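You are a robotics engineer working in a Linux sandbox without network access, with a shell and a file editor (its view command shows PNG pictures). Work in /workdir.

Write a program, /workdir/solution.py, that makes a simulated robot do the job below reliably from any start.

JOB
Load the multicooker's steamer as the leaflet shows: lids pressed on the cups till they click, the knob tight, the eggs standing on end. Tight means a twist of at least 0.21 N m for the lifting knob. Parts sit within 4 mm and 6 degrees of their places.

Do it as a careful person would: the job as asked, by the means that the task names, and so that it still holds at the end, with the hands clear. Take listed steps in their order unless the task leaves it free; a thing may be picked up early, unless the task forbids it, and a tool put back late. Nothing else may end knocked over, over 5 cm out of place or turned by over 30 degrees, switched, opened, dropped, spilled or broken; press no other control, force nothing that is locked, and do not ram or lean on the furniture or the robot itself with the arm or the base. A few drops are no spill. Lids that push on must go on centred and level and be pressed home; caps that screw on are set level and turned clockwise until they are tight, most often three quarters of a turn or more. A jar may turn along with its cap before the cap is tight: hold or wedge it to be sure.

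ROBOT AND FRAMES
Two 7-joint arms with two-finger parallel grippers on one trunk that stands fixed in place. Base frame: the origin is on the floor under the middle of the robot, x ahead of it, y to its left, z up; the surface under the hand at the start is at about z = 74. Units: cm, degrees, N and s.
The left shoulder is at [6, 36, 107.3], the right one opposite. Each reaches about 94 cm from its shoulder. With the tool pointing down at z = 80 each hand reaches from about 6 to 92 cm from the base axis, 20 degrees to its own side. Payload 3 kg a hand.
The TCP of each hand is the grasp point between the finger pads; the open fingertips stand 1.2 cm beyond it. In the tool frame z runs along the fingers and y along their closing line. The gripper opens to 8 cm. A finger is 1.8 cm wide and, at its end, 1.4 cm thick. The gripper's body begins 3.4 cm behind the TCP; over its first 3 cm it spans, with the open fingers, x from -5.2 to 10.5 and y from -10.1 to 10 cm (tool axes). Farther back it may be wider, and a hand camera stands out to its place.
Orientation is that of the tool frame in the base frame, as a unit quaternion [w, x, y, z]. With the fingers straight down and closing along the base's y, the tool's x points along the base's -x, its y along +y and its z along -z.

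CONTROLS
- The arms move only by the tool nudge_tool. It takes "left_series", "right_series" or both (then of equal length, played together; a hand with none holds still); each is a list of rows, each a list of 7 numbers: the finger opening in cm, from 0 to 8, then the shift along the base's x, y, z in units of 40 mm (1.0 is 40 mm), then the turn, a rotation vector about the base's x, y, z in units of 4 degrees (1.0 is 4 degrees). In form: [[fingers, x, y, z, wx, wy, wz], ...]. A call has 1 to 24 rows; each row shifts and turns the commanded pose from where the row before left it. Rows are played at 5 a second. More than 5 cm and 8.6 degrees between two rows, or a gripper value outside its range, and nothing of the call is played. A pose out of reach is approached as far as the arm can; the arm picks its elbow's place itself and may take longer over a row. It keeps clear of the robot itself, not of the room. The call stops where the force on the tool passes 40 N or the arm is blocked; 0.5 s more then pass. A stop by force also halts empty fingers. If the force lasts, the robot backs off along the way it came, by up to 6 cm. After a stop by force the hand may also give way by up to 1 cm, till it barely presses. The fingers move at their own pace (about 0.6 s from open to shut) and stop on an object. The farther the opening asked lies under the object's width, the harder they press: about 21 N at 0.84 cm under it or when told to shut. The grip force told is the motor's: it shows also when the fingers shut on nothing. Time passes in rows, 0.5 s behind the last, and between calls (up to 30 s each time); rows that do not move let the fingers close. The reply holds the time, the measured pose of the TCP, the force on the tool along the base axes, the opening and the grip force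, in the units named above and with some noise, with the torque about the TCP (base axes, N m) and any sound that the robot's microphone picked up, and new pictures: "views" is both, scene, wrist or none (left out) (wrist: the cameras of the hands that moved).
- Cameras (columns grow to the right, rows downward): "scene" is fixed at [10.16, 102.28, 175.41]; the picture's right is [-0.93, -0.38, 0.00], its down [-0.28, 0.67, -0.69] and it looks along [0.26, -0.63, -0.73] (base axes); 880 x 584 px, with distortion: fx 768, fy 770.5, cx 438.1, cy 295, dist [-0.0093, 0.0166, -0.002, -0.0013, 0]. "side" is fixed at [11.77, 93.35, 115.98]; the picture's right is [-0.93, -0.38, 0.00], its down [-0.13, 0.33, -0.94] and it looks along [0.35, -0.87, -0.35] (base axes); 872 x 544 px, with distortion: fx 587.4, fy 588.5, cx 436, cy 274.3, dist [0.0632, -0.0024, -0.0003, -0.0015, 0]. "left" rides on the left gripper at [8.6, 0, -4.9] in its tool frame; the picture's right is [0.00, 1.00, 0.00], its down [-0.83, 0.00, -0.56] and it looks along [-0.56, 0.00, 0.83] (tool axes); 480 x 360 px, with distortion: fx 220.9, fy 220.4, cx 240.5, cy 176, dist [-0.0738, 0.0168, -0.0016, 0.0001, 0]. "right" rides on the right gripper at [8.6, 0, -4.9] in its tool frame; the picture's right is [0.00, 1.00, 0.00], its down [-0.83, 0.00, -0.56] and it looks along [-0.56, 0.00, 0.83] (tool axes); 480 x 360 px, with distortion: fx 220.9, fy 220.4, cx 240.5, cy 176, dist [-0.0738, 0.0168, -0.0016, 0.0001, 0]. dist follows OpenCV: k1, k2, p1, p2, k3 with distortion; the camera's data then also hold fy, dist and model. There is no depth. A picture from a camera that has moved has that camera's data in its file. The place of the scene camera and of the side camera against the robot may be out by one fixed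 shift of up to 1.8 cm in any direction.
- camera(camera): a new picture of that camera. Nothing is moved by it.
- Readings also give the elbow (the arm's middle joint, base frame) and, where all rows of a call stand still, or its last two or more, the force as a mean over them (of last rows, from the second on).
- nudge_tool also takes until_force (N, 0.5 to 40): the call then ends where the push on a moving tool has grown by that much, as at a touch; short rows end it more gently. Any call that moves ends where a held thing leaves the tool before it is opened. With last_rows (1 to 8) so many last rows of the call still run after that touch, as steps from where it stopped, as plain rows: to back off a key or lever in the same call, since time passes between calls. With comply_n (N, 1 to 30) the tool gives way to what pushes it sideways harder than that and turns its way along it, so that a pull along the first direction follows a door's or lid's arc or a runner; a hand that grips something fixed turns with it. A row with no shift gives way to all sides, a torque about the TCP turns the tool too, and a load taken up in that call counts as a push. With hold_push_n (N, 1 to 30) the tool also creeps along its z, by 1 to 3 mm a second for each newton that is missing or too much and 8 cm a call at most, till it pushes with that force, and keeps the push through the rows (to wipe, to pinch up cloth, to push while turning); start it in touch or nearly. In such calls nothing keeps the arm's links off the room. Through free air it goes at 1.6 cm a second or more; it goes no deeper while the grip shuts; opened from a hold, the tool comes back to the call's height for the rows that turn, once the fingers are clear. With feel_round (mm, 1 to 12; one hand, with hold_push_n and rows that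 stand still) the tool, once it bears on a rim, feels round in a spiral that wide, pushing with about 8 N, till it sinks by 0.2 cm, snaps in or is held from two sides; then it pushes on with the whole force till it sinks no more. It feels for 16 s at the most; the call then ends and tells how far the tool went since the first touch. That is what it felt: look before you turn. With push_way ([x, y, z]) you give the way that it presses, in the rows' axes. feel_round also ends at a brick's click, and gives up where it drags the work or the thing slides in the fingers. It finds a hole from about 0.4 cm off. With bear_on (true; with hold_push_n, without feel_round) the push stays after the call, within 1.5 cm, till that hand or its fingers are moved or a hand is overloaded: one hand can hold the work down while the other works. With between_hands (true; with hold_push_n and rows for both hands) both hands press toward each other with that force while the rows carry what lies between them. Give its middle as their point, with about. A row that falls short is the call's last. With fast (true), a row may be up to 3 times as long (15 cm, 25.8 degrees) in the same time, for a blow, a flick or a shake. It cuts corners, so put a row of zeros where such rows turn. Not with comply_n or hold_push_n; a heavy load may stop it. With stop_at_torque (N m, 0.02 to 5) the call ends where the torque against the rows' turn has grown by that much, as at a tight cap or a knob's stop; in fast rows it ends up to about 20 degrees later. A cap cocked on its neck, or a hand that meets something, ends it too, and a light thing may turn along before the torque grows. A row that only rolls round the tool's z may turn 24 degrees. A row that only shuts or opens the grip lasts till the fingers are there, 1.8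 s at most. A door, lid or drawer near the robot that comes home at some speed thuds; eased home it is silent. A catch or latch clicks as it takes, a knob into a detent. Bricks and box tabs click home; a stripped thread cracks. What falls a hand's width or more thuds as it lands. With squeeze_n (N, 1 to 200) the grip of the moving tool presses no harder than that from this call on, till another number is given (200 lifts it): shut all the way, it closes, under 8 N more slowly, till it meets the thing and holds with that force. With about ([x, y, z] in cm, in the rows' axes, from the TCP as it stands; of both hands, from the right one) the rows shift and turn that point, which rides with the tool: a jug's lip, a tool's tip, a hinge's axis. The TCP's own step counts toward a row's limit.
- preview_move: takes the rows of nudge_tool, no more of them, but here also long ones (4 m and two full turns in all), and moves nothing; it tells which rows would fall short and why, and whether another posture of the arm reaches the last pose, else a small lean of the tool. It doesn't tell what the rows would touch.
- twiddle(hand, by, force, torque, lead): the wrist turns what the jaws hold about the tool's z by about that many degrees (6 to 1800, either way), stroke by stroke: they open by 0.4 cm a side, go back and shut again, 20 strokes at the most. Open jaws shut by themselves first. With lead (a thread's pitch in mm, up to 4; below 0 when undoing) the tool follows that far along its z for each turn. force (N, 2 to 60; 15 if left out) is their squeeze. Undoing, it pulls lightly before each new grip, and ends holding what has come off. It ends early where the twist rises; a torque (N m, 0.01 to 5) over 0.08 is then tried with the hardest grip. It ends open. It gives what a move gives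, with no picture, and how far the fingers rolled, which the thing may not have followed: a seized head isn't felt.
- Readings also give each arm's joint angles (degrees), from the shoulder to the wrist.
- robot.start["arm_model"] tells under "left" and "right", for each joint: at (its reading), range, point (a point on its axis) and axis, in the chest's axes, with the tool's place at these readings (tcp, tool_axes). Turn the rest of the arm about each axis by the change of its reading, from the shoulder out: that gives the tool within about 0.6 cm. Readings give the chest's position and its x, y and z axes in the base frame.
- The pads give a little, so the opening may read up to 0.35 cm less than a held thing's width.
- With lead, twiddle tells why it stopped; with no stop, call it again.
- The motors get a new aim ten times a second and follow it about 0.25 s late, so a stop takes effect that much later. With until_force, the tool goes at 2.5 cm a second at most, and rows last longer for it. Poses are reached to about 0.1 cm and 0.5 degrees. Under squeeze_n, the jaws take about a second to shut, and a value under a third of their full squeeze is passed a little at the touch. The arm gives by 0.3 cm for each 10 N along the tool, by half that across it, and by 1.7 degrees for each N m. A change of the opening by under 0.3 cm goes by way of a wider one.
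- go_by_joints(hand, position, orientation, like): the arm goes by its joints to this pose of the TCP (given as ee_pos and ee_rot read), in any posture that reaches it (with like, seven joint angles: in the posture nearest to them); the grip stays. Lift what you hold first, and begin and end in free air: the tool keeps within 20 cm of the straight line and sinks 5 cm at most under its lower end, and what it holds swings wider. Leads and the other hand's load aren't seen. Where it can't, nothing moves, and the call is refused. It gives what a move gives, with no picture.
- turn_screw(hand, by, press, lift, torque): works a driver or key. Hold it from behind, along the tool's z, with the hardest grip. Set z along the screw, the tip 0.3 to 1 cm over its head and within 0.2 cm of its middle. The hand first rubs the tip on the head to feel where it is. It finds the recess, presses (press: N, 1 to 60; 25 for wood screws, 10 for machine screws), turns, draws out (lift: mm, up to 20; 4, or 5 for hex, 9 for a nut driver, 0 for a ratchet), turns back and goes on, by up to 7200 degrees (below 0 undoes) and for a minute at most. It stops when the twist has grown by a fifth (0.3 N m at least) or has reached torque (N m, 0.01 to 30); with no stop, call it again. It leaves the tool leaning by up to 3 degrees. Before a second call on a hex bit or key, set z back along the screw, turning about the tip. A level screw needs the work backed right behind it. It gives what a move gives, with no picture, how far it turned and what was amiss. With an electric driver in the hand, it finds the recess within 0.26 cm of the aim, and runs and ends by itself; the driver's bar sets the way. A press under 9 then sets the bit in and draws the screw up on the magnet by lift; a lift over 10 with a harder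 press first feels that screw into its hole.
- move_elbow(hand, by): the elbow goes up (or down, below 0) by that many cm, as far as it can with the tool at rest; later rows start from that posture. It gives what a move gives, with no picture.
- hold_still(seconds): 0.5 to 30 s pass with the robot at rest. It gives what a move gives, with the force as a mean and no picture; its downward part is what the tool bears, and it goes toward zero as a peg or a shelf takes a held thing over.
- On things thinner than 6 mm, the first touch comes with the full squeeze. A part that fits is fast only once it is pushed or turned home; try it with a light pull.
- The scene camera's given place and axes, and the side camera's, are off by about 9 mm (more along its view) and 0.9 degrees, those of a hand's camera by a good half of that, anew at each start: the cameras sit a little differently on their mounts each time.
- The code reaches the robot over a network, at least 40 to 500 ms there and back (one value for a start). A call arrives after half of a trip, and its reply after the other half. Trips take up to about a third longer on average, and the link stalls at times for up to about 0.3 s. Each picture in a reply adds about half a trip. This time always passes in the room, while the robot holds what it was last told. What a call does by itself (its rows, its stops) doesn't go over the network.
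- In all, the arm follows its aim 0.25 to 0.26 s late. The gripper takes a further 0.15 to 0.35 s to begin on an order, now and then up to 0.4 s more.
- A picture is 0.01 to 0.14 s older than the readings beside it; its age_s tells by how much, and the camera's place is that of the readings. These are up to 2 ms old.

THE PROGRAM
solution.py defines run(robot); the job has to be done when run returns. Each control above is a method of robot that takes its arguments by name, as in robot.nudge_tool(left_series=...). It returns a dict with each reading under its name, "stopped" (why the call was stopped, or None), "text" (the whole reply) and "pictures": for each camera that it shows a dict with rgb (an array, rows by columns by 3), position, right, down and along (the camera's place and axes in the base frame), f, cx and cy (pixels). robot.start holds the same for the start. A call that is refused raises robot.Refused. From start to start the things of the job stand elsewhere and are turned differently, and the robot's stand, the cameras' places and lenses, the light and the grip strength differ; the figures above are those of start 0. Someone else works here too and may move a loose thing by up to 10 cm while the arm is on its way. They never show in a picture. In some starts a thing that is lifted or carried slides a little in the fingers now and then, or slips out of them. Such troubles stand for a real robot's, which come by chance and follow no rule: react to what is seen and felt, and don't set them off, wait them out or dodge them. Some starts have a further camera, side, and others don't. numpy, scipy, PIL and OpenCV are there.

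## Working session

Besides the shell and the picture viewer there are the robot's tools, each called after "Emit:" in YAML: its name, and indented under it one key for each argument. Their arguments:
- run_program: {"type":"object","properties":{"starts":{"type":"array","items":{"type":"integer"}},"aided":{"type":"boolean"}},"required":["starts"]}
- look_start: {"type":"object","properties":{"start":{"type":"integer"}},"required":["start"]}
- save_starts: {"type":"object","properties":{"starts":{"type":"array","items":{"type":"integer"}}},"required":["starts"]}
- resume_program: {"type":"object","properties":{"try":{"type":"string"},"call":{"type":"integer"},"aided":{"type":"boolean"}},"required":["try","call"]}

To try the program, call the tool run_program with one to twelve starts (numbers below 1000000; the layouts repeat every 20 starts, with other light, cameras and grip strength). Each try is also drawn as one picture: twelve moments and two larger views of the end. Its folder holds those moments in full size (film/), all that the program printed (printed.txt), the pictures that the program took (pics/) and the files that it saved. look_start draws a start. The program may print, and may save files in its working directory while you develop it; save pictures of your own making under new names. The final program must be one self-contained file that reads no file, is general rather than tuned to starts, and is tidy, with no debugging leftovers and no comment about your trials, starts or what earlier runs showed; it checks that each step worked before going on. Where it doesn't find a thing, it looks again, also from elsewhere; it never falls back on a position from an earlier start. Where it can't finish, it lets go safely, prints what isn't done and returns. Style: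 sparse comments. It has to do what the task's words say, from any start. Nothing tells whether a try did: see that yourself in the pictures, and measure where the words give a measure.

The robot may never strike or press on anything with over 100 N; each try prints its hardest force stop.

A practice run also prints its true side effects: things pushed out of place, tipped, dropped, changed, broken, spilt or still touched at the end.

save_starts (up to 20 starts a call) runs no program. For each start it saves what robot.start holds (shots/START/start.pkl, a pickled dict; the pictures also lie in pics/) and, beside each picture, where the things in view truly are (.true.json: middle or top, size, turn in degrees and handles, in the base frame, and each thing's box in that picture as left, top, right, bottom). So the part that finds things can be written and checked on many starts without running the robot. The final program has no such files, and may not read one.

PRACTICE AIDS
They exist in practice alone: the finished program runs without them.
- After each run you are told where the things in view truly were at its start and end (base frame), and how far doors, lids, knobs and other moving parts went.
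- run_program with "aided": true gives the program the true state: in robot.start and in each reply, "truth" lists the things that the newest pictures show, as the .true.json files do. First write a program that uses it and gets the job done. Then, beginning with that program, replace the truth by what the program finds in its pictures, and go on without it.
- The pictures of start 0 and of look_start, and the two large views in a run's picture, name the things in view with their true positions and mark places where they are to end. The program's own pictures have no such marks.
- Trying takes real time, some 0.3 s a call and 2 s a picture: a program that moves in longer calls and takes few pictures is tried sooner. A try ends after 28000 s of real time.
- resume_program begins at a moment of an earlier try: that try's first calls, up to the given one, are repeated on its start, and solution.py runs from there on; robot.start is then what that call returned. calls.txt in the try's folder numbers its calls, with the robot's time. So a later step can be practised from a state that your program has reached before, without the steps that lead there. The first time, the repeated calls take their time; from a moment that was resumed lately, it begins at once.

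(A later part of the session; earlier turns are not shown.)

```bash
cd /workdir; sed -n 1,480p src/d_job.py
```

```text
# ---------------------------------------------------------------- the job

# height: of the TCP over the foot; ledge: what the fingertips must stay over; play: of the fingers on the way down.
Grip = namedtuple('Grip', 'height ledge width play squeeze')
GRIPS = {
    'cup': Grip(3.7, 0, 5.3, 2.1, 15),
    'lid': Grip(2.2, .8, 1.62, 2.4, 200),
    'sleeve': Grip(6.2, 0, 2.45, 2.4, 200),
    'rack': Grip(1.85, .4, 2.8, 2.2, 200),
    'knob': Grip(3.7, 0, 3.1, 2.1, 200),
    'egg': Grip(3.4, 0, 4.35, 1.7, 10),
}
COUNTS = {'rack': 1, 'cup': 4, 'lid': 4, 'egg': 6, 'sleeve': 1, 'knob': 1}
# How far over its place a part first meets the steamer.
ENTRY = {'cup': 1.2, 'lid': .5, 'sleeve': 9.8, 'rack': 3., 'knob': 1., 'egg': 1.45}
TRAY_FLOOR, TRAY_TOP = .67, 2.
SAFE_FALL = 2.45
TABLE = np.array([57., 3, 0]), np.array([42, 67])
SURVEYS = [
    [((40, 44, 0, 20), (40, -14, 0, 20)), ((40, 14, 0, 20), (40, -44, 0, 20)),
     ((60, 14, 0, 8), (60, -42, 0, 8)), ((60, 42, 0, 8), (60, -14, 0, 8))],
    [((66, 30, 0, 0), (64, -28, 0, 0)), ((50, 56, 20, 15), (52, -2, 20, 15)),
     ((34, 56, 20, 28), (32, -4, 20, 28)), ((32, 28, -20, 30), (32, -28, -20, 30)),
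     ((50, 0, -20, 15), (46, -56, -20, 15))],
]
Hold = namedtuple('Hold', 'cost hand grasp extra')
Plan = namedtuple('Plan', 'cost hand thing grasp goal release')


def attitudes(tilts, step, end=360):
    return [spin(yaw) @ turn([0, tilt, 0]) for tilt in tilts for yaw in range(0, end, step)]


FALLEN = {'egg': attitudes([85, 40], 30), 'sleeve': attitudes([90], 12, 180), 'cup': attitudes([90], 15),
          'knob': attitudes([90, 72], 15) + attitudes([180], 360), 'rack': attitudes([7, 16, 26], 45), 'lid': []}


def width(held):
    """How far apart the fingers are on a thing that is given in the tool's frame."""
    along = held.R[1, 2] ** 2
    return float(np.sqrt(GRIPS[held.kind].width ** 2 * (1 - along) + held.height ** 2 * along))


def opening(held):
    return min(width(held) + GRIPS[held.kind].play, 8.)


def resting(kind, R, level):
    thing = Thing(kind, [0, 0, 0], R)
    return raised(thing, level - thing.bottom)


def overlap(a, b):
    apart = a.middle - b.middle
    return norm(apart[:2]) < .75 * (a.radius + b.radius) and abs(apart[2]) < .4 * (a.height + b.height)


def few(plans, count):
    """The first plans of each hand."""
    return [plan for k, plan in enumerate(plans) if sum(other.hand is plan.hand for other in plans[:k]) < count]


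class Job:
    def __init__(self, robot):
        self.robot = robot
        self.hands = [Hand(robot, side) for side in ('left', 'right')]
        self.table = 74.
        self.base = self.tray = self.leaflet = None
        self.loose, self.vacated, self.broken, self.blocked = [], [], [], []
        self.tight, self.fruitless = False, 0

    # ------------------------------------------------------------ room to move

    def things(self):
        return self.loose + (self.base.parts() if self.base else [])

    def obstacles(self, without=()):
        found = [thing.columns() for thing in self.things() if thing not in without] + [[[0, 0, 1, 0]]]
        if self.tray:
            p = self.tray.world(grid(np.linspace(-8.7, 8.7, 7), np.linspace(-5.3, 5.3, 5), [TRAY_TOP]))
            found.append(np.insert(p, 2, 2.3, axis=1))
        if self.leaflet:
            p = grid(np.arange(0, 18, 2), np.linspace(-21, 21, 22), [0])
            p[:, 2] = np.minimum(1.73 * (p[:, 0] + 1.5), 28)
            found.append(np.insert(self.leaflet.world(p), 2, 1.6, axis=1))
        return np.vstack([np.insert(np.array(columns, float), 4, k, axis=1) for k, columns in enumerate(found)])

    def crowding(self, at, body, obstacles):
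        points = at.world(body)
        if points[:, 2].min() < self.table + .2:
            return np.inf
        gaps = clearances(points, obstacles)
        return np.inf if gaps.min() < .1 else float((.3 * np.maximum(2.5 - gaps, 0) ** 2 / (gaps + .1)).sum())

    def levels(self, hand, poses, body, obstacles):
        """The tool's height on each stretch between the poses."""
        start, end, needs = poses[0].p, poses[-1].p, []
        beside, over, floor = (1.2, 1.8, 0) if hand.held else (2, 2.5, 5 * (norm((end - start)[:2]) > 6))
        for at in poses:
            points = at.world(body)
            aside, above = offsets_to(points, columns_near(points, obstacles))
            needs.append(at.p[2] + over - above[aside < beside].min(initial=points[:, 2].min() - self.table - floor))
        needs = np.maximum(needs[:-1], needs[1:])
        if not hand.held:
            return np.full(len(needs), max(needs.max(), min(start[2], end[2])))
        steps = np.minimum(needs.min() + 2.5 * np.ceil((needs - needs.min()) / 2.5 - .1), needs.max())
        if hand.held.kind == 'egg':
            safe = self.table + SAFE_FALL + hand.at.p[2] - hand.load().bottom
            steps = np.where(needs < safe + over - .4, safe, needs.max())
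        return ndimage.grey_closing(np.r_[start[2], steps, end[2]], 7, mode='nearest')[1:-1]

    def course(self, hand, corners, body, obstacles):
        """The cost of the way over the corners, which grows with its height, and its stops."""
        poses, bends = corners[:1], []
        for a, b in zip(corners, corners[1:]):
            count = 2 + int(norm((b.p - a.p)[:2]) / 1.5 + abs(hand.heading(b) - hand.heading(a)) / 8)
            poses += hand.between(a, b, np.arange(1, count + 1) / count)
            bends.append(poses[-1])
        start, end, levels = corners[0], corners[-1], self.levels(hand, poses, body, obstacles)
        stops = [raised(start, max(levels[0] - start.p[2], 0))]
        for at, before, after in zip(poses[1:], levels, levels[1:]):
            if before != after or at in bends:
                stops += [raised(at, before - at.p[2]), raised(at, after - at.p[2])]
        stops += [raised(end, max(levels[-1] - end.p[2], 0)), end]
        fall = levels - self.table - (hand.at.p[2] - hand.load().bottom if hand.held else 0)
        lengths = [norm((b.p - a.p)[:2]) + angle_between(a, b) / 5 for a, b in zip(poses, poses[1:])]
        return lengths @ (fall + 10 * (fall > SAFE_FALL + .1)) + 4 * len(stops), stops

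    def way(self, hand, end, gap):
        """An empty hand goes up, across and down. A load stays low, and goes round tall things rather than over."""
        body, obstacles = gripper(max(hand.gap, gap), hand.held), self.obstacles()
        if hand.held and hand.load().tilt > 45:
            # What the load was found beside needs no wider berth than it has.
            aside, above = offsets_to(hand.at.world(body), obstacles)
            obstacles[:, 2] -= np.clip(1.3 - np.where(above < 0, aside, 2).min(0), 0, 1.2)

        def cheapest(corners, detours):
            free = [at for at in detours
                    if hand.strain(raised(at, 5)) < 3 and (np.abs(at.p - TABLE[0])[:2] < TABLE[1] - 10).all()]
            return min([corners] + [corners + [at] for at in free],
                       key=lambda option: self.course(hand, option + [end], body, obstacles)[0])

        corners, across = [hand.at], np.cross(UP, end.p - hand.at.p)
        if hand.held and norm(across) > 10:
            corners = cheapest(corners, [pose(p, hand.at.R) for p in hand.at.p + polar(7, np.arange(0, 360, 30))])
            corners = cheapest(corners, [pose(at.p + shift * unit(across), at.R) for at, shift in
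                                         product(hand.between(corners[-1], end, [.5, .85]), (-14, -7, 7, 14))])
        return self.course(hand, corners + [end], body, obstacles)[1]

    def unwind(self, hand):
        hand.move(raised(hand.at, max(self.table + 29 - hand.at.p[2], 0)))
        if hand.at.p[2] > self.table + 20:
            hand.unwind()

    def park(self, hand):
        """Takes an arm out of the other's way, into a plain posture."""
        bay = pose(hand.shoulder + [26, 22 * hand.sign, -3], tool(40 * hand.sign))
        for _ in range(3):
            if norm(hand.at.p - bay.p) > 5:
                hand.move(*self.way(hand, bay, hand.opening))
            if norm(hand.at.p - bay.p) > 5 or not hand.held and (hand.wound_up or abs(hand.joints[2]) > 25):
                self.unwind(hand)
            if norm(hand.at.p - bay.p) < 5:
                return
        raise Mishap('the %s arm could not get out of the way' % hand.side)

    def other(self, hand):
        return self.hands[hand is self.hands[0]]

    def make_room(self, hand):
        self.park(self.other(hand))
        if hand.wound_up and not hand.held:
            self.park(hand)

    def travel(self, hand, end, gap=0.):
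        """Tells whether the hand got there."""
        self.make_room(hand)
        over, *rest = self.way(hand, end, gap)
        if hand.held and hand.load().bottom < self.table + 1:
            # A load that has sunk to the fingertips is left where it is, not taken higher.
            low = list(takewhile(lambda at: at.p[2] < over.p[2] + .1, rest))
            hand.move(over, *low)
            if hand.gap < width(hand.held) - .45 and hand.load().bottom < self.table + 3:
                hand.lose()
            over, rest = hand.at, rest[len(low):]
        elif gap != hand.opening and not hand.held:
            hand.move(over)
            hand.opening = gap
        hand.move(over, *rest)
        arrived = norm(hand.at.p - end.p) < 1.5
        if hand.held and hand.wound_up and not arrived:
            self.unwind(hand)
        return arrived

    # ------------------------------------------------------------ looking

    def viewpoint(self, hand, target, distance, yaw, pitch, aside, drawback):
        """The free pose nearest to the one asked from which the hand's camera sees target, and its cost."""
        body, obstacles, options, best = gripper(8, hand.held), self.obstacles(), [], (np.inf, None)
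        changes = grid(np.arange(-100, 101, 20), [0, -10, 10, 20, -20, -35, 35], [0, 3, 7, 14])
        for more_yaw, more_pitch, farther in changes:
            R = tool(bearing(target - hand.shoulder) + yaw + more_yaw, pitch + more_pitch)
            at = pose(target - R @ (CAMERA_AXES @ [aside, 0, distance + farther] + CAMERA_AT), R)
            if -36 < pitch + more_pitch < 46:
                options.append((abs(more_yaw) / 40 + abs(more_pitch) / 15 + farther / 4 + hand.strain(at) / 2, at))
        for cost, at in sorted(options, key=lambda option: option[0]):
            if cost >= best[0]:
                break
            cost, points = cost + drawback(at.world(CAMERA_AT)), at.world(body)
            if cost < best[0] and points[:, 2].min() > self.table + 9 and clearances(points, obstacles).min() > 2:
                best = cost, at
        return best

    def look_at(self, target, distance, yaw=0, pitch=10, aside=0, hand=None, drawback=lambda eye: 0):
        hand = hand or next((h for h in self.hands if h.held and h.held.kind != 'rack'), None)
        hands = [hand] if hand else [h for h in self.hands if not h.held]
        barred = []

        def cost(eye):
            return drawback(eye) + 30 * any(norm(eye - other) < 6 for other in barred)

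        for _ in range(5):
            options = [(*self.viewpoint(h, target, distance, yaw, pitch, aside, cost), h) for h in hands]
            _, at, hand = min(options, key=lambda option: option[0] + norm(option[2].at.p - target) / 20)
            if at is None:
                break
            self.make_room(hand)
            if hand.reaches(raised(hand.at, max(at.p[2] - hand.at.p[2], 0)), at):
                self.travel(hand, at, 8.)
                return [hand.look()]
            barred.append(at.world(CAMERA_AT))
        return []

    def look_round(self, thing, yaws=(45, -45)):
        """Two low views of a thing, as clear as can be had and about square to each other."""
        views, others = [], self.neighbours(thing)

        def drawback(eye):
            hidden = 1 - len(thing.outline(eye, .5, others)[0]) / len(thing.outline(eye, .5)[0])
            steep = unit(eye - thing.middle)[2] - .6
            ways = [unit((p - thing.middle)[:2]) for p in [eye] + [view.eye for view in views]]
            return 16 * max(hidden - .25, 0) + 14 * max(steep, 0) + sum(8 * (way @ ways[0]) ** 2 for way in ways[1:])

        for yaw in yaws:
            views += self.look_at(thing.middle, max(14, 2.4 * thing.radius), yaw, -20, drawback=drawback)
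        return views

    def survey(self, stations):
        views = []
        for hand in self.hands:
            hand.opening = 8.
            hand.move(raised(hand.at, max(self.table + 30 - hand.at.p[2], 0)))
        for station in stations:
            series = {}
            for hand, (x, y, yaw, pitch) in zip(self.hands, station):
                end = pose([x, y, self.table + 32], tool(yaw, pitch))
                series[hand.side + '_series'] = hand.rows(hand.eased(hand.at, end))
            count = max(map(len, series.values())) + 2
            series = {name: rows + [[8.] + [0.] * 6] * (count - len(rows)) for name, rows in series.items()}
            for k in range(0, count, 24):
                reply = self.robot.nudge_tool(**{name: rows[k:k + 24] for name, rows in series.items()},
                                              views='wrist' if k + 24 >= count else 'none')
            for hand in self.hands:
                hand.read(reply)
                views.append(View(reply, hand.side, hand.mount, hand.wood))
        return views

    def renewed(self, views):
        return [View(v.reply, v.side, h.mount, h.wood) for v in views for h in self.hands if h.side == v.side]

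    def neighbours(self, thing):
        """What may hide a part of the thing."""
        near = [t for t in self.things() if norm(t.middle - thing.middle) < thing.radius + t.radius + 8
                and not (t.kind == thing.kind and overlap(t, thing))]
        if thing.kind == 'base':
            return [t for t in near if t in self.loose]
        return near + [Thing('cell', [*thing.p[:2], self.table])] if self.in_tray(thing) else near

    def in_tray(self, thing):
        return thing.kind == 'egg' and thing.tilt < 45 and abs(thing.p[2] - self.table - TRAY_FLOOR) < .3

    def steady(self, thing):
        """Whether it stands upright on the table or in the tray."""
        levels = self.table + np.array([0, TRAY_FLOOR] if thing.kind == 'egg' else [0])
        return thing.tilt < .01 and np.abs(levels - thing.p[2]).min() < .01

    def refine(self, thing, views, others=None, slack=.5):
        others = self.neighbours(thing) if others is None else others
        yaw = 4 * slack if thing.kind in SYMMETRY else 0
        reaches = (6, 4, 2.5, 1.5, 1.5) if min(view.pixel(thing.middle) for view in views) < .09 else (3, 2, 1.5, 1.5)
        if self.steady(thing):
            return fit(thing, views, [slack, slack, 0, 0, 0, yaw], others, reaches=reaches)
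        return fit(thing, views, [slack] * 3 + [40 * slack] * 2 + [yaw], others, thing.R, reaches + (1.5, 1.5))

    def merit(self, thing):
        return thing.score + .04 * self.steady(thing)

    def shelves(self, kind):
        """The middle and the radius of each raised surface on which a dropped thing may come to rest."""
        if kind == 'rack':
            return [(self.base.world(UP * 6.4), 8)]
        found = [(t.world(UP * SOLIDS[t.kind][0][2]), t.radius) for t in self.things() if t.kind in SYMMETRY]
        return found + ([(self.tray.world(UP * TRAY_TOP), 11)] if self.tray else [])

    def templates(self, kind, centre, span, fallen):
        """The ways in which a thing may rest, each with the middle and the span of the area where it may."""
        for level in [0, TRAY_FLOOR] if kind == 'egg' else [0]:
            yield resting(kind, np.eye(3), self.table + level), centre, span
        if fallen:
            yield from ((resting(kind, R, self.table), centre, span) for R in FALLEN[kind])
            for top, radius in self.shelves(kind):
                low = np.maximum(centre[:2] - span, top[:2] - radius)
                high = np.minimum(centre[:2] + span, top[:2] + radius)
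                for R in [np.eye(3)] + FALLEN[kind] * (kind != 'rack') if (low < high).all() else []:
                    yield resting(kind, R, top[2]), (low + high) / 2, (high - low) / 2

    def locate(self, kind, views, centre, span, count=1, fallen=False, without=None):
        """Things of a kind that the views show and that aren't known yet, the best seen first."""
        known, found, chosen = [t for t in self.things() if t is not without], [], []
        for template, *area in self.templates(kind, centre, span, fallen):
            steady = self.steady(template)
            solid = [t for t in known if t.kind == kind or steady or max(t.radius, template.radius) < 5]
            for thing in scan(template, views, *area, count + 4 if steady else 2):
                if kind in SYMMETRY:
                    thing = best_of([thing.moved(0, thing.R[:, 2] * yaw) for yaw in range(0, SYMMETRY[kind], 4)], views)
                if not any(overlap(thing, t) for t in solid) and not any(norm(thing.p - t.p) < 1.5 for t in known):
                    found.append(self.refine(thing, views, [t for t in self.neighbours(thing) if t is not without]))
        for thing in sorted(found, key=self.merit, reverse=True):
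            if self.shows(thing, views) and not any(overlap(thing, other) for other in chosen):
                chosen.append(thing)
        return chosen[:count]

    def shows(self, thing, views):
        colour = tint(thing.kind, views, thing.swatch()[None])[0]
        return thing.score > .42 and colour > .3 or thing.score > .6 and colour > .05

    def loaded(self, kind):
        return sum(t.kind == kind for t in self.base.load) if self.base else 0

    def missing(self, kind):
        return COUNTS[kind] - self.broken.count(kind) - self.loaded(kind) - sum(t.kind == kind for t in self.loose)

    def take_stock(self, views, kinds):
        for fallen in (False, True):
            for kind in kinds:
                if self.missing(kind) > 0:
                    self.loose += self.locate(kind, views, *TABLE, self.missing(kind), fallen)

    def explore(self):
        views = []
        for stations in SURVEYS:
            views += self.survey(stations)
            area = grid(np.arange(30, 70), np.arange(-35, 45), [self.table])
            for hand in self.hands:
                hand.wood = np.median(np.vstack([v.colours_at(area) for v in views if v.side == hand.side]), 0)
            views = self.renewed(views)
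            self.leaflet, self.tray = find_leaflet(views, self.table), find_tray(views, self.table)
            bases = [base for hand in self.hands
                     for base in self.locate('base', [v for v in views if v.side == hand.side], *TABLE)]
            if bases:
                break
        else:
            raise Mishap('the steamer base was not found')
        self.base = max(bases, key=lambda base: base.score)
        self.calibrate()
        views = self.renewed(views)
        self.leaflet, self.tray = find_leaflet(views, self.table), find_tray(views, self.table)
        self.take_stock(views, COUNTS)
        if any(self.missing(kind) for kind in COUNTS):
            self.take_stock(views + self.survey(SURVEYS[1]), COUNTS)

    def review(self):
        """Goes over the table again, as things may have been moved."""
        views = self.survey(SURVEYS[0])
        self.tray = find_tray(views, self.table) or self.tray
        self.loose = [seen for seen in (self.refine(thing, views) for thing in self.loose) if self.shows(seen, views)]
        self.take_stock(views, COUNTS)

    def calibrate(self):
        """Finds each camera's mounting error, the table's height and the way the hexagonal post is turned."""
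        first = min(self.hands, key=lambda hand: norm(hand.shoulder - self.base.p))
        for hand in sorted(self.hands, key=lambda hand: hand is not first):
            for _ in range(3):
                views = [view for station in ((22, -50, 0, 7), (24, 0, -10, 0), (22, 50, 0, -7), (21, 20, 32, 0))
                         for view in self.look_at(self.base.p, *station, hand=hand)]
                mount, base, good = calibrate(views, self.base, 1 if hand is first else .01)
                if not good:
                    mount, base, good = calibrate(views, self.base, 1)
                if good:
                    break
                self.find_base()
            else:
                raise Mishap('the %s camera could not be calibrated' % hand.side)
            hand.mount, self.base, self.table = mount, base, base.p[2]
            if hand is first:
                overhead = self.renewed(views[-1:]) + self.look_at(base.world(UP * 10), 12, -20, 32, hand=hand)
                self.base = max((base, base.moved(0, UP * 90)), key=lambda b: hexagon_agreement(b, overhead))

    def find_base(self):
        for yaw in (0, 50, -50):
            views = self.look_at(self.base.p, 34, yaw, 20)
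            others = [hand.load() for hand in self.hands if hand.held]
            turned = [self.base.moved(0, UP * angle) for angle in (0, -15, 15, -30, 30)] if views else []
            found = [fit(best_of([t.moved(0, UP * angle) for angle in range(-8, 9, 4)], views, others), views,
                         [.5, .5, 0, 0, 0, 3], others) for base in turned for t in scan(base, views, base.p, 14, 2)]
            if found and max(base.score for base in found) > .42:
                self.base = max(found, key=lambda base: base.score)
                return
        raise Mishap('the steamer base was not found again')

    def follow_base(self, view, others):
        """Updates the steamer's pose; tells whether the view shows it about where it was."""
        shifted, turned = (fit(self.base, [view], [.3, .3, 0, 0, 0, yaw], others, reaches=(6, 4, 2.5, 1.5, 1.5))
                           for yaw in (0, 2))
        base = turned if angle_between(turned, self.base) > 2.5 else shifted
        if base.score > .35 and (base is turned or norm(base.p - self.base.p) > .05):
            self.base = base
        return base.score > .35

    def candidates(self, kind, near):
        """What looks like such a part: first close by, then over the whole table."""
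        views = []
        for distance, yaw, pitch in ((24, 0, 20), (26, 50, 5), (36, -50, 15)):
            views += self.look_at(np.r_[near[:2], self.table + 2], distance, yaw, pitch)
            if len(views) > 1:
                found = self.locate(kind, views, near, distance - 10, 2, fallen=True)
                found += [self.examine(self.base.carrying(at), views) for at in self.places() if at.kind == kind]
                yield from sorted((thing for thing in found if self.shows(thing, views)), key=self.merit, reverse=True)
        for stations in SURVEYS:
            views = self.survey(stations)
            for fallen in (False, True):
                yield from self.locate(kind, views, *TABLE, 3, fallen)

    def search(self, kind, near):
        """Looks for a part that is not where it was, till a close look confirms it."""
        dismissed = []
        for thing in self.candidates(kind, near):
            if not any(overlap(thing, other) and thing.score < other.score + .1 for other in dismissed):
                close = self.look_round(thing)
                seen = self.scrutinise(thing, close) if close else thing
                if not close or self.shows(seen, close):
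                    return self.loose.append(seen)
                dismissed.append(thing)
        self.fruitless += 1

    def scrutinise(self, thing, views):
        """Weighs all the ways in which the thing may stand or lie about there."""
        rivals = self.locate(thing.kind, views, thing.middle, 3.5, fallen=True, without=thing)
        best = max([self.refine(thing, views)] + rivals, key=self.merit)
        if best.kind == 'egg' and self.steady(best):
            leaning = self.refine(raised(best, .02), views)
            return leaning if leaning.tilt > 3 else best
        return best

    def replace(self, thing, seen):
        self.loose[self.loose.index(thing)] = seen
        return seen

    def spot(self, thing, views):
        """The thing where the views show it now, even if it was moved."""
        seen = self.scrutinise(thing, views) if len(views) > 1 else self.refine(thing, views)
        if not (self.shows(seen, views) or seen.score > .3 and norm(seen.middle - thing.middle) < .3):
            found = self.locate(thing.kind, views[-1:], thing.middle, 12, without=thing)
            if not found or self.in_tray(thing) and norm(found[0].p - thing.p) > 1.5:
                self.loose.remove(thing)
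                if self.in_tray(thing):
                    self.review()
                else:
                    self.search(thing.kind, thing.middle)
                raise Mishap('the %s was not where it had been' % thing.kind)
            seen = found[0]
        return self.replace(thing, seen)

    # ------------------------------------------------------------ planning

    @staticmethod
    def grasp_on(thing, R, headroom):
        """The tool's pose on the thing, with the fingertips at least headroom over what it rests on."""
        grip, tips, axis = GRIPS[thing.kind], grid([-.9, .9], [0], [1.25]) @ R.T, thing.R[:, 2]
```

```bash
cd /workdir; sed -n 481,950p src/d_job.py
```

```text
        height = max(grip.height, grip.ledge + .15 - (tips @ axis).min())
        at = pose(thing.world(UP * height) if abs(R[:, 1] @ axis) < .4 else thing.middle, R)
        return raised(at, max(thing.bottom + headroom - at.p[2] - tips[:, 2].min(), 0))

    @staticmethod
    def grips(thing, goal):
        """Groups of tool attitudes for the thing, each with a cost for being far from the plain grip and a headroom."""
        kind, heading = thing.kind, bearing(thing.R[:, 2])
        if thing.tilt > 135:
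            return [(0, [tool(yaw, pitch) for yaw in range(0, 360, 20)], .35) for pitch in (55, 45)]
        if goal.tilt > 45:
            # An egg in a narrow gap is pinched with the fingertips, over the tray's and the base's rim.
            slants, headrooms = (range(-75, 91, 15), (.35, TRAY_TOP + .15)) if kind == 'egg' else ((0, 90), (.35,))
            return [(min(abs(slant), 120 - abs(slant)) / 15 + abs(pitch) / 12 + 2 * headroom,
                     [tool(heading + slant + flip, pitch) for flip in (0, 180)], headroom)
                    for slant, pitch, headroom in product(slants, range(-30, 31, 10), headrooms)]
        if kind == 'knob' and goal.p[2] > thing.bottom + 5:
            pitches = [0]
        elif thing.tilt > 20:
            pitches = range(-55, 56, 5)
        else:
            pitches = [0, 8, -8, 15, -15] + ([] if kind == 'rack' else [22, -22, 30, -30])
        # The rack's hub has twelve flats, and turns in the fingers unless it is held by two of them.
        frame = thing.R if kind == 'rack' else spin(heading) @ turn([0, thing.tilt, 0])
        groups = [range(15, 360, 60), range(45, 360, 60)] if kind == 'rack' else [range(0, 360, 10)]
        return [(abs(pitch) / 12 + (pitch / 25) ** 2, [frame @ tool(yaw, pitch) for yaw in yaws], .35)
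                for pitch, yaws in product(pitches, groups)]

    def release_pose(self, held, goal, angle):
        """The tool's pose that has the held thing at goal, turned by angle about its axis."""
        R = goal.R @ spin(angle) @ held.R.T
        at = pose(goal.p - R @ held.p, R)
        if held.kind == 'sleeve' and goal.p[2] > self.table + 1:
            return raised(at, max(self.table + 11.9 - 3.4 / max(-R[2, 2], .85) - at.p[2], 0))
        return at

    def easiest(self, hand, poses, gap, obstacles):
        """The cost of the easiest of the poses, and that pose."""
        body, best = gripper(gap), (np.inf, None)
        strains = [max(hand.strain(at), hand.strain(raised(at, 11))) for at in poses]
        for k in np.argsort(strains):
            if strains[k] < best[0]:
                best = min(best, (strains[k] + self.crowding(poses[k], body, obstacles), poses[k]), key=lambda b: b[0])
        return best

    def best_release(self, hand, held, goal, obstacles):
        if goal.tilt > 45:
            angles = [-bearing(held.R[2])]
        else:
            angles = np.arange(0, 360, 60) if held.kind == 'rack' else np.arange(0, 360, 10) - yaw_of(held.R.T)
        poses = [self.release_pose(held, goal, angle) for angle in angles]
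        return self.easiest(hand, poses, width(held) + .8, obstacles)

    def holds(self, thing, goal, obstacles):
        """Each hand's easiest grasp from each group of grips, the plainest groups first."""
        for extra, group, headroom in sorted(self.grips(thing, goal), key=lambda grips: grips[0]):
            grasps = [self.grasp_on(thing, R, headroom) for R in group
                      if R[2, 2] < -.5 and abs(R[2, 1]) < (.13 if thing.tilt > 45 else .45)]
            grasps = [at for at in grasps
                      if not any(norm(at.p - old.p) < 1 and angle_between(at, old) < 18 for old in self.blocked)]
            for hand in self.hands if grasps else []:
                cost, grasp = self.easiest(hand, grasps, opening(grasps[0].relative(thing)), obstacles)
                if grasp:
                    yield Hold(cost + extra, hand, grasp, extra)

    def plans(self, thing, goal, without=None, holds=None):
        """Ways to take a thing to goal, the easiest first."""
        obstacles, found = self.obstacles([thing, without]), []
        for cost, hand, grasp, extra in holds or self.holds(thing, goal, obstacles):
            if found and found[0].cost < extra - 1:
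                break
            more, release = self.best_release(hand, grasp.relative(thing), goal, obstacles)
            if release:
                found = sorted(found + [Plan(cost + more, hand, thing, grasp, goal, release)], key=lambda p: p.cost)
        return found

    def free_places(self, thing):
        """Places where a thing can be stood for a moment: those that parts came from."""
        obstacles, found = self.obstacles([thing]), []
        for old in self.vacated:
            if old.kind == thing.kind and old.p[2] > self.table + .3:
                if not any(overlap(old, other) for other in self.loose):
                    found.append(old)
            elif old.p[2] < self.table + .3:
                place = Thing(thing.kind, old.p)
                if clearances(place.skin(), obstacles).min() > 2:
                    found.append(place)
        return found

    def relays(self, thing, goal):
        """Plans that stand the thing on a free place from which it is easier to take to goal."""
        for place in self.free_places(thing):
            first = few(self.plans(thing, place), 2) if norm(place.p - thing.p) > 2 or not self.steady(thing) else []
            onward = first and self.plans(place, goal, thing)
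            if onward or first and not self.steady(thing):
                wobbly = thing.kind == 'egg' and not self.in_tray(place)
                extra = (onward[0].cost if onward else 30) + (12 if wobbly else 4)
                yield from (plan._replace(cost=plan.cost + extra) for plan in first)

    def layings(self, thing):
        """Plans that lay a fallen thing in the open, pointing so that it can be stood up there."""
        obstacles = self.obstacles([thing])
        holds = few(sorted(self.holds(thing, thing, obstacles), key=lambda hold: hold.cost), 5)
        places = [place for place in self.free_places(thing) if place.p[2] < self.table + .3 and holds]
        places.sort(key=lambda at: norm(at.p - thing.p) / 10 - min(offsets_to(at.p[None], obstacles)[0].min(), 16))
        tilts = {thing.tilt, 80} if thing.kind == 'egg' else {min(thing.tilt, 90)}
        for place, tilt, heading in product(places[:3], tilts, range(0, 360, 45)):
            lying = resting(thing.kind, spin(heading) @ turn([0, tilt, 0]), self.table)
            lying = lying.moved((place.p - lying.middle) * [1, 1, 0])
            first = few(self.plans(thing, lying, holds=holds), 1)
            onward = first and self.plans(lying, place, thing)
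            if onward or norm(place.p - thing.p) > 8:
                yield from (plan._replace(cost=plan.cost + (onward[0].cost if onward else 50)) for plan in first)

    def route(self, things, goal):
        """The first leg of the easiest way to get one of the things to goal, if there is any."""
        direct = [plan for thing in things for plan in self.plans(thing, goal)]
        relays = (plan for thing in things for plan in self.relays(thing, goal))
        layings = (plan for thing in things if thing.tilt > 45 for plan in self.layings(thing))
        return (self.first_in_reach([plan for plan in direct if plan.cost <= 14], goal)
                or self.first_in_reach([plan for plan in direct if plan.cost > 14] + list(relays), goal)
                or self.first_in_reach(layings, goal))

    def first_in_reach(self, plans, goal):
        for plan in few(sorted(plans, key=lambda plan: plan.cost + norm(plan.thing.p - goal.p) / 8), 10):
            grasp, release = plan.grasp, plan.release
            self.make_room(plan.hand)
            if plan.hand.reaches(raised(grasp, 8), grasp, raised(grasp, 12), raised(release, 8), release):
                return plan

    # ------------------------------------------------------------ handling

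    def pick(self, plan, wary):
        """Grips the thing; declines if it is too far from where the plan has it."""
        hand, thing, grip = plan.hand, plan.thing, GRIPS[plan.thing.kind]
        wide = opening(plan.grasp.relative(thing))
        doubtful = wary or not self.steady(thing) or thing.kind == 'egg' and not (self.in_tray(thing) and thing.score)
        views = self.look_round(thing) if doubtful else []
        if not self.travel(hand, backed(plan.grasp, 12 if thing.kind == 'rack' else 7), wide):
            raise Mishap('the %s arm fell short' % hand.side)
        views.append(hand.look())
        thing = self.spot(thing, views)

        def grasp():
            Q = turn(np.degrees(np.cross(plan.thing.R[:, 2], thing.R[:, 2])))
            if thing.kind == 'rack':
                Q = turn(thing.R[:, 2] * wrap(yaw_of((Q @ plan.thing.R).T @ thing.R), 60)) @ Q
            return pose(thing.middle + Q @ (plan.grasp.p - plan.thing.middle), Q @ plan.grasp.R)

        if norm(thing.middle - plan.thing.middle) > .6 or norm(thing.R[:, 2] - plan.thing.R[:, 2]) > .1:
            return False
        if angle_between(grasp(), plan.grasp) > 7:
            return False
        hand.settle(backed(grasp(), thing.height - grip.height + 2.2 if self.steady(thing) else 4), .2)
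        if hand.lower(grasp(), 5, .4) > .5:
            self.blocked.append(plan.grasp)
            raise Mishap('the fingers met something over the %s' % thing.kind)
        views.append(hand.look())
        seen = self.refine(thing, views[-1:] if self.steady(thing) else views, slack=.2)
        if agreement(seen, views[-1:]) < .2:
            raise Mishap('the %s is not between the fingers' % thing.kind)
        thing = self.replace(thing, self.refine(seen, views, slack=.2))
        hand.settle(grasp() if self.steady(thing) else pose(grasp().p, hand.at.R), .08 if thing.kind == 'egg' else .15)
        if thing.kind == 'knob' and overlap(thing, Thing('knob', self.base.world(UP * 10.4))):
            hand.twiddle(-1080, hand.at)
        hand.set_fingers(0., grip.squeeze)
        if abs(hand.gap - width(hand.at.relative(thing))) > .4:
            hand.set_fingers(wide)
            raise Mishap('the %s was not gripped' % thing.kind)
        self.loose.remove(thing)
        hand.held, hand.sounds = hand.at.relative(thing), ''
        hand.held.p[1] -= hand.held.middle[1]
        if self.steady(thing) and not any(norm(old.p - thing.p) < 2 for old in self.vacated):
            self.vacated.append(thing)
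        return True

    def check_grip(self, hand, view):
        """Measures how the thing lies in the fingers, in case it has slid."""
        thing, axes = view.tool.carrying(hand.held), view.tool.R
        twist = 1.5 if thing.kind == 'rack' else 0
        seen = fit(thing, [view], [.05, .02, .1, .2, .5, twist], frame=axes)
        if seen.score < .5:
            shifts = grid([0, -.2, .2], [0], np.arange(-.2, 2.6 if thing.kind == 'egg' else 1.9, .1))
            options = [thing.moved(axes[:, 0] * across - UP * down) for across, _, down in shifts]
            slid = fit(best_of(options, [view]), [view], [.1, .02, .1, .2, 1.5, twist], frame=axes)
            if slid.score > max(seen.score + .12, .35):
                seen = slid
        hand.held = view.tool.relative(seen)

    def carry(self, hand, goal, entry):
        """Takes the held thing to just over goal() and returns the tool's pose for setting it down."""
        def aligned(release):
            now = release.carrying(hand.held)
            angle = yaw_of(goal().R.T @ now.R)
            return self.release_pose(hand.held, goal(), angle - wrap(angle, 60) * (now.kind == 'rack'))

        for _ in range(3):
            _, release = self.best_release(hand, hand.held, goal(), self.obstacles())
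            if not (release and self.travel(hand, self.hovering(hand, release, goal(), entry + 2.5))):
                break
            view = hand.look()
            self.check_grip(hand, view)
            if hand.held.kind != 'rack' and norm((goal().p - self.base.p)[:2]) < 9:
                if not self.follow_base(view, [hand.load()] + self.loose):
                    self.find_base()
                    continue
            at = aligned(release)
            if angle_between(at, release) < 5 and norm((at.p - release.p)[:2]) < 1:
                hand.settle(self.hovering(hand, at, goal(), entry + .5), .12)
                return at
        raise Mishap('the %s could not be brought over its place' % hand.held.kind)

    @staticmethod
    def hovering(hand, at, goal, height):
        return raised(at, goal.p[2] + height - at.carrying(hand.held).p[2])

    def arrived(self, hand, at, goal, within):
        """Whether the held thing is down at goal. If the tool isn't at its height, the thing may have slid."""
        if abs(hand.at.p[2] - at.p[2]) > within:
            self.check_grip(hand, hand.look())
        return abs(hand.load().middle[2] - goal.middle[2]) < within

    def seat(self, hand, at):
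        """Lets the held thing find its seat; tells whether it rests at the right height."""
        goal = at.carrying(hand.held)
        hand.lower(raised(at, -.6), 2.5, .15, 2.6)
        hand.nestle(at.p[2] - .5)
        if hand.at.p[2] > at.p[2] + .5 and hand.held.kind != 'egg':
            hand.feel_round()
        return self.arrived(hand, at, goal, .5)

    def press_lid(self, hand, at):
        hand.sounds = ''
        hand.lower(at, 4, .1, .7)
        for force in (12, 20, 28):
            if 'snap' not in hand.sounds:
                hand.creep(raised(at, -1), force, .1)
        return abs(hand.at.p[2] - at.p[2]) < (.5 if 'snap' in hand.sounds else .12)

    def slide_on(self, hand, at):
        """Lowers the sleeve or the rack over the stud and down the post."""
        goal = at.carrying(hand.held)
        over = raised(at, self.table + 10.5 - goal.p[2])
        if hand.lower(over, 4, .25) > .4:
            return False
        hand.settle(over, .08)
        end = raised(at, -.5 * (hand.held.kind == 'rack'))
        hand.lower(end, 5, .25, .7)
        if hand.at.p[2] > over.p[2] - .8:
            hand.feel_round()
        if hand.at.p[2] > at.p[2] + .3:
            hand.lower(pose([*hand.at.p[:2], end.p[2]], hand.at.R), 8, .15, .7)
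        return self.arrived(hand, at, goal, .75)

    @staticmethod
    def start_thread(hand, at):
        """Turns the knob onto the stud without letting go; tells whether it then stands a light pull."""
        if hand.lower(at, 3, .1, .85) > .85:
            hand.feel_round()
        hand.nestle(at.p[2])
        hand.follow(hand.turning(72, 8), hold_push_n=4, comply_n=2, push_way=[0, 0, -1])
        level = hand.at.p[2]
        hand.rest(8, hold_push_n=4, comply_n=1, push_way=[0, 0, 1])
        return hand.at.p[2] - level < .6

    def screw_on(self, hand, at):
        if not self.start_thread(hand, at):
            return False
        hand.rest(3, hold_push_n=1, push_way=[0, 0, -1])
        hand.held = None
        for _ in range(2):
            hand.twiddle(1080, at, torque=.26)
            hand.set_fingers(0.)
            hand.follow(hand.turning(15, 1), stop_at_torque=.24)
            self.tight = 'torque' in (hand.reply['stopped'] or '')
            if self.tight or hand.gap < 2:
                break
        return True

    def let_go(self, hand, kind):
        gap, hand.held = width(hand.held) if hand.held else GRIPS[kind].width, None
        hand.set_fingers(gap + .8, GRIPS[kind].squeeze)
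        hand.move(raised(hand.at, 12 if kind == 'rack' else 8))

    def set_down(self, hand, place):
        standing = self.seat(hand, self.carry(hand, lambda: place, 1.5))
        self.let_go(hand, place.kind)
        if standing:
            self.loose.append(Thing(place.kind, place.p, place.R))
        else:
            self.search(place.kind, place.p)

    def put_aside(self, hand):
        """Puts the held thing on the nearest free place, or else straight down."""
        thing = hand.load()
        for place in sorted(self.free_places(thing), key=lambda place: norm(place.p - thing.p)):
            if self.best_release(hand, hand.held, place, self.obstacles())[1]:
                return self.set_down(hand, place)
        hand.lower(raised(hand.at, self.table - thing.p[2] - .5), 3, .3)
        hand.dropped = hand.load()
        self.let_go(hand, thing.kind)

    def examine(self, goal, views):
        """The part at or just over its place, as the views show it."""
        others = self.neighbours(goal)
        guess = best_of([raised(goal, height) for height in np.arange(0, 1.3, .2)], views, others)
        if goal.kind == 'egg' and len(views) > 1:
            return fit(guess, views, [.2, .2, .2, 20, 20, 0], others, reaches=(4, 3, 2, 1.5, 1.5, 1.5, 1.5))
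        return fit(guess, views, [.2, .2, .1, 2, 2, 3 * (goal.kind == 'rack')], others, reaches=(6, 4, 2.5, 1.5, 1.5))

    @staticmethod
    def seated(seen, goal, tilt=5):
        return seen.score > .3 and norm(seen.middle - goal.middle) < .35 and seen.tilt < tilt

    def confirm(self, views, place):
        """Looks at a part that was let go. It counts as loaded only if it sits right."""
        if not self.follow_base(views[0], [self.base.carrying(place)] + self.loose) and place.kind != 'rack':
            self.find_base()
        goal = self.base.carrying(place)
        seen = self.examine(goal, views)
        for yaws in (45, -45), (90, 0):
            if place.kind == 'egg' and len(views) == 1 or not self.seated(seen, goal, 3):
                views += self.look_round(goal, yaws)
                seen = self.examine(goal, views)
        if not self.seated(seen, goal):
            if self.shows(seen, views):
                self.loose.append(seen)
            else:
                self.search(place.kind, goal.p)
            raise Mishap('the %s does not sit right' % place.kind)
        p = np.r_[seen.p[:2], goal.p[2]] if place.kind == 'cup' else goal.p
        R = spin(yaw_of(seen.R)) if place.kind == 'rack' else goal.R
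        self.base.load.append(self.base.relative(Thing(place.kind, p, R)))
        return seen

    def deliver(self, hand, place):
        kind = place.kind
        at = self.carry(hand, lambda: self.base.carrying(place), ENTRY[kind])
        insert = {'lid': self.press_lid, 'sleeve': self.slide_on, 'rack': self.slide_on, 'knob': self.screw_on}
        if not insert.get(kind, self.seat)(hand, at):
            hand.move(raised(hand.at, at.p[2] + ENTRY[kind] + 2 - hand.at.p[2]))
            if kind == 'rack':
                # If the steamer is where it should be, the post's corners may lie the other way.
                before = self.base
                self.find_base()
                if norm(before.p - self.base.p) < .3:
                    place.R = spin(30) @ place.R
            raise Mishap('the %s did not go into its place' % kind)
        self.let_go(hand, kind)
        self.confirm([hand.look()], place)

    # ------------------------------------------------------------ the order of things

    def places(self):
        """The parts' places on the base, in the leaflet's order, as far as they are known by now."""
        cups, racks = ([t for t in self.base.load if t.kind == kind] for kind in ('cup', 'rack'))
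        places = [Thing('cup', seat) for seat in sorted(SEATS, key=lambda seat: -self.base.world(seat)[0])]
        places += [Thing('lid', cup.p + UP * 3.7) for cup in cups]
        places += [Thing('sleeve', UP * 1.6), Thing('rack', UP * 8.4), Thing('knob', UP * 10.4)]
        for rack in racks:
            holes = rack.world(HOLES - UP * 1.05)
            far = int(np.linalg.norm(self.base.world(holes) - self.hands[1].shoulder, axis=1).argmax())
            order = (far + np.array([0, 1, -1, 2, -2, 3])) % 6
            places += [Thing('egg', holes[k], rack.R @ spin(60 * k)) for k in order]
        return [at for at in places if not any(t.kind == at.kind and overlap(t, at) for t in self.base.load)]

    def recover(self, failures):
        """Gets empty hands clear after a mishap and looks for what they dropped; now and then starts afresh."""
        for hand in self.hands:
            if hand.held and failures % 3 == 0:
                self.put_aside(hand)
            if not hand.held and hand.at.p[2] < self.table + 16:
                hand.set_fingers(hand.opening or min(hand.gap + .8, 8.))
                hand.move(raised(hand.at, 7))
            if hand.dropped:
                thing, hand.dropped = hand.dropped, None
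                if 'crash' in hand.sounds:
                    self.broken.append(thing.kind)
                else:
                    self.search(thing.kind, thing.middle)
        if failures % 3 == 0:
            self.review()

    def attempt(self, place, wary):
        hand = next((hand for hand in self.hands if hand.held), None)
        if not hand:
            things = [thing for thing in self.loose if thing.kind == place.kind]
            if not things:
                return self.search(place.kind, self.base.p)
            goal = self.base.carrying(place)
            for thing in things:
                if self.seated(thing, goal) and place.kind not in ('lid', 'knob'):
                    self.loose.remove(thing)
                    return self.base.load.append(self.base.relative(thing) if place.kind == 'rack' else place)
            plan = self.route(things, goal)
            if not plan:
                for thing in things:
                    close = [] if self.steady(thing) else self.look_round(thing)
                    if close:
                        self.spot(thing, close)
                raise Mishap('no way was found to move the %s' % place.kind)
            if not self.pick(plan, wary):
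                return
            hand = plan.hand
            if plan.goal is not goal:
                return self.set_down(hand, plan.goal)
        self.deliver(hand, place)

    def install(self, place):
        count, failures, shaken, self.fruitless = len(self.base.load), 0, False, 0
        for _ in range(18):
            try:
                if shaken:
                    self.recover(failures)
                    shaken = False
                none_left = COUNTS[place.kind] - self.broken.count(place.kind) == self.loaded(place.kind)
                if none_left or failures > 9 or self.fruitless > 1:
                    break
                self.attempt(place, failures > 1)
            except Mishap as mishap:
                print('Trying again: %s.' % mishap)
                failures, shaken = failures + 1, True
            if len(self.base.load) > count:
                return
        raise Mishap('the %s could not be put in its place' % place.kind)

    def inspect(self):
        """Looks over the eggs once more; those that have been disturbed count as loose again."""
        views = [view for yaw in (40, -40) for view in self.look_at(self.base.world(UP * 10), 20, yaw, 20)]
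        if views and self.follow_base(views[0], self.loose):
            for place in [thing for thing in self.base.load if thing.kind == 'egg']:
                goal = self.base.carrying(place)
                if not self.seated(self.examine(goal, views), goal, 7):
                    self.base.load.remove(place)
                    try:
                        self.confirm(views[-1:], place)
                    except Mishap as mishap:
                        print('Trying again: %s.' % mishap)

    def work(self):
        self.explore()
        for _ in range(3):
            while self.places():
                self.install(self.places()[0])
            self.inspect()
            if not self.places():
                break

    def finish(self):
        """Puts down whatever is still held, takes the hands away and tells what is not done."""
        for hand in self.hands:
            try:
                if hand.held:
                    self.put_aside(hand)
                self.park(hand)
            except Mishap as mishap:
                print('Could not tidy up: %s.' % mishap)
        undone = ['%d %s(s) not in place' % (count - self.loaded(kind), kind) for kind, count in COUNTS.items()
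                  if self.loaded(kind) < count]
        undone += ['knob not tight'] * (not self.tight) + ['%s broken' % kind for kind in self.broken]
        print('Not done: %s.' % ', '.join(undone) if undone else 'The steamer is loaded.')


def run(robot):
    job = Job(robot)
    try:
        job.work()
    except Mishap as mishap:
        print('Giving up: %s.' % mishap)
    job.finish()
```

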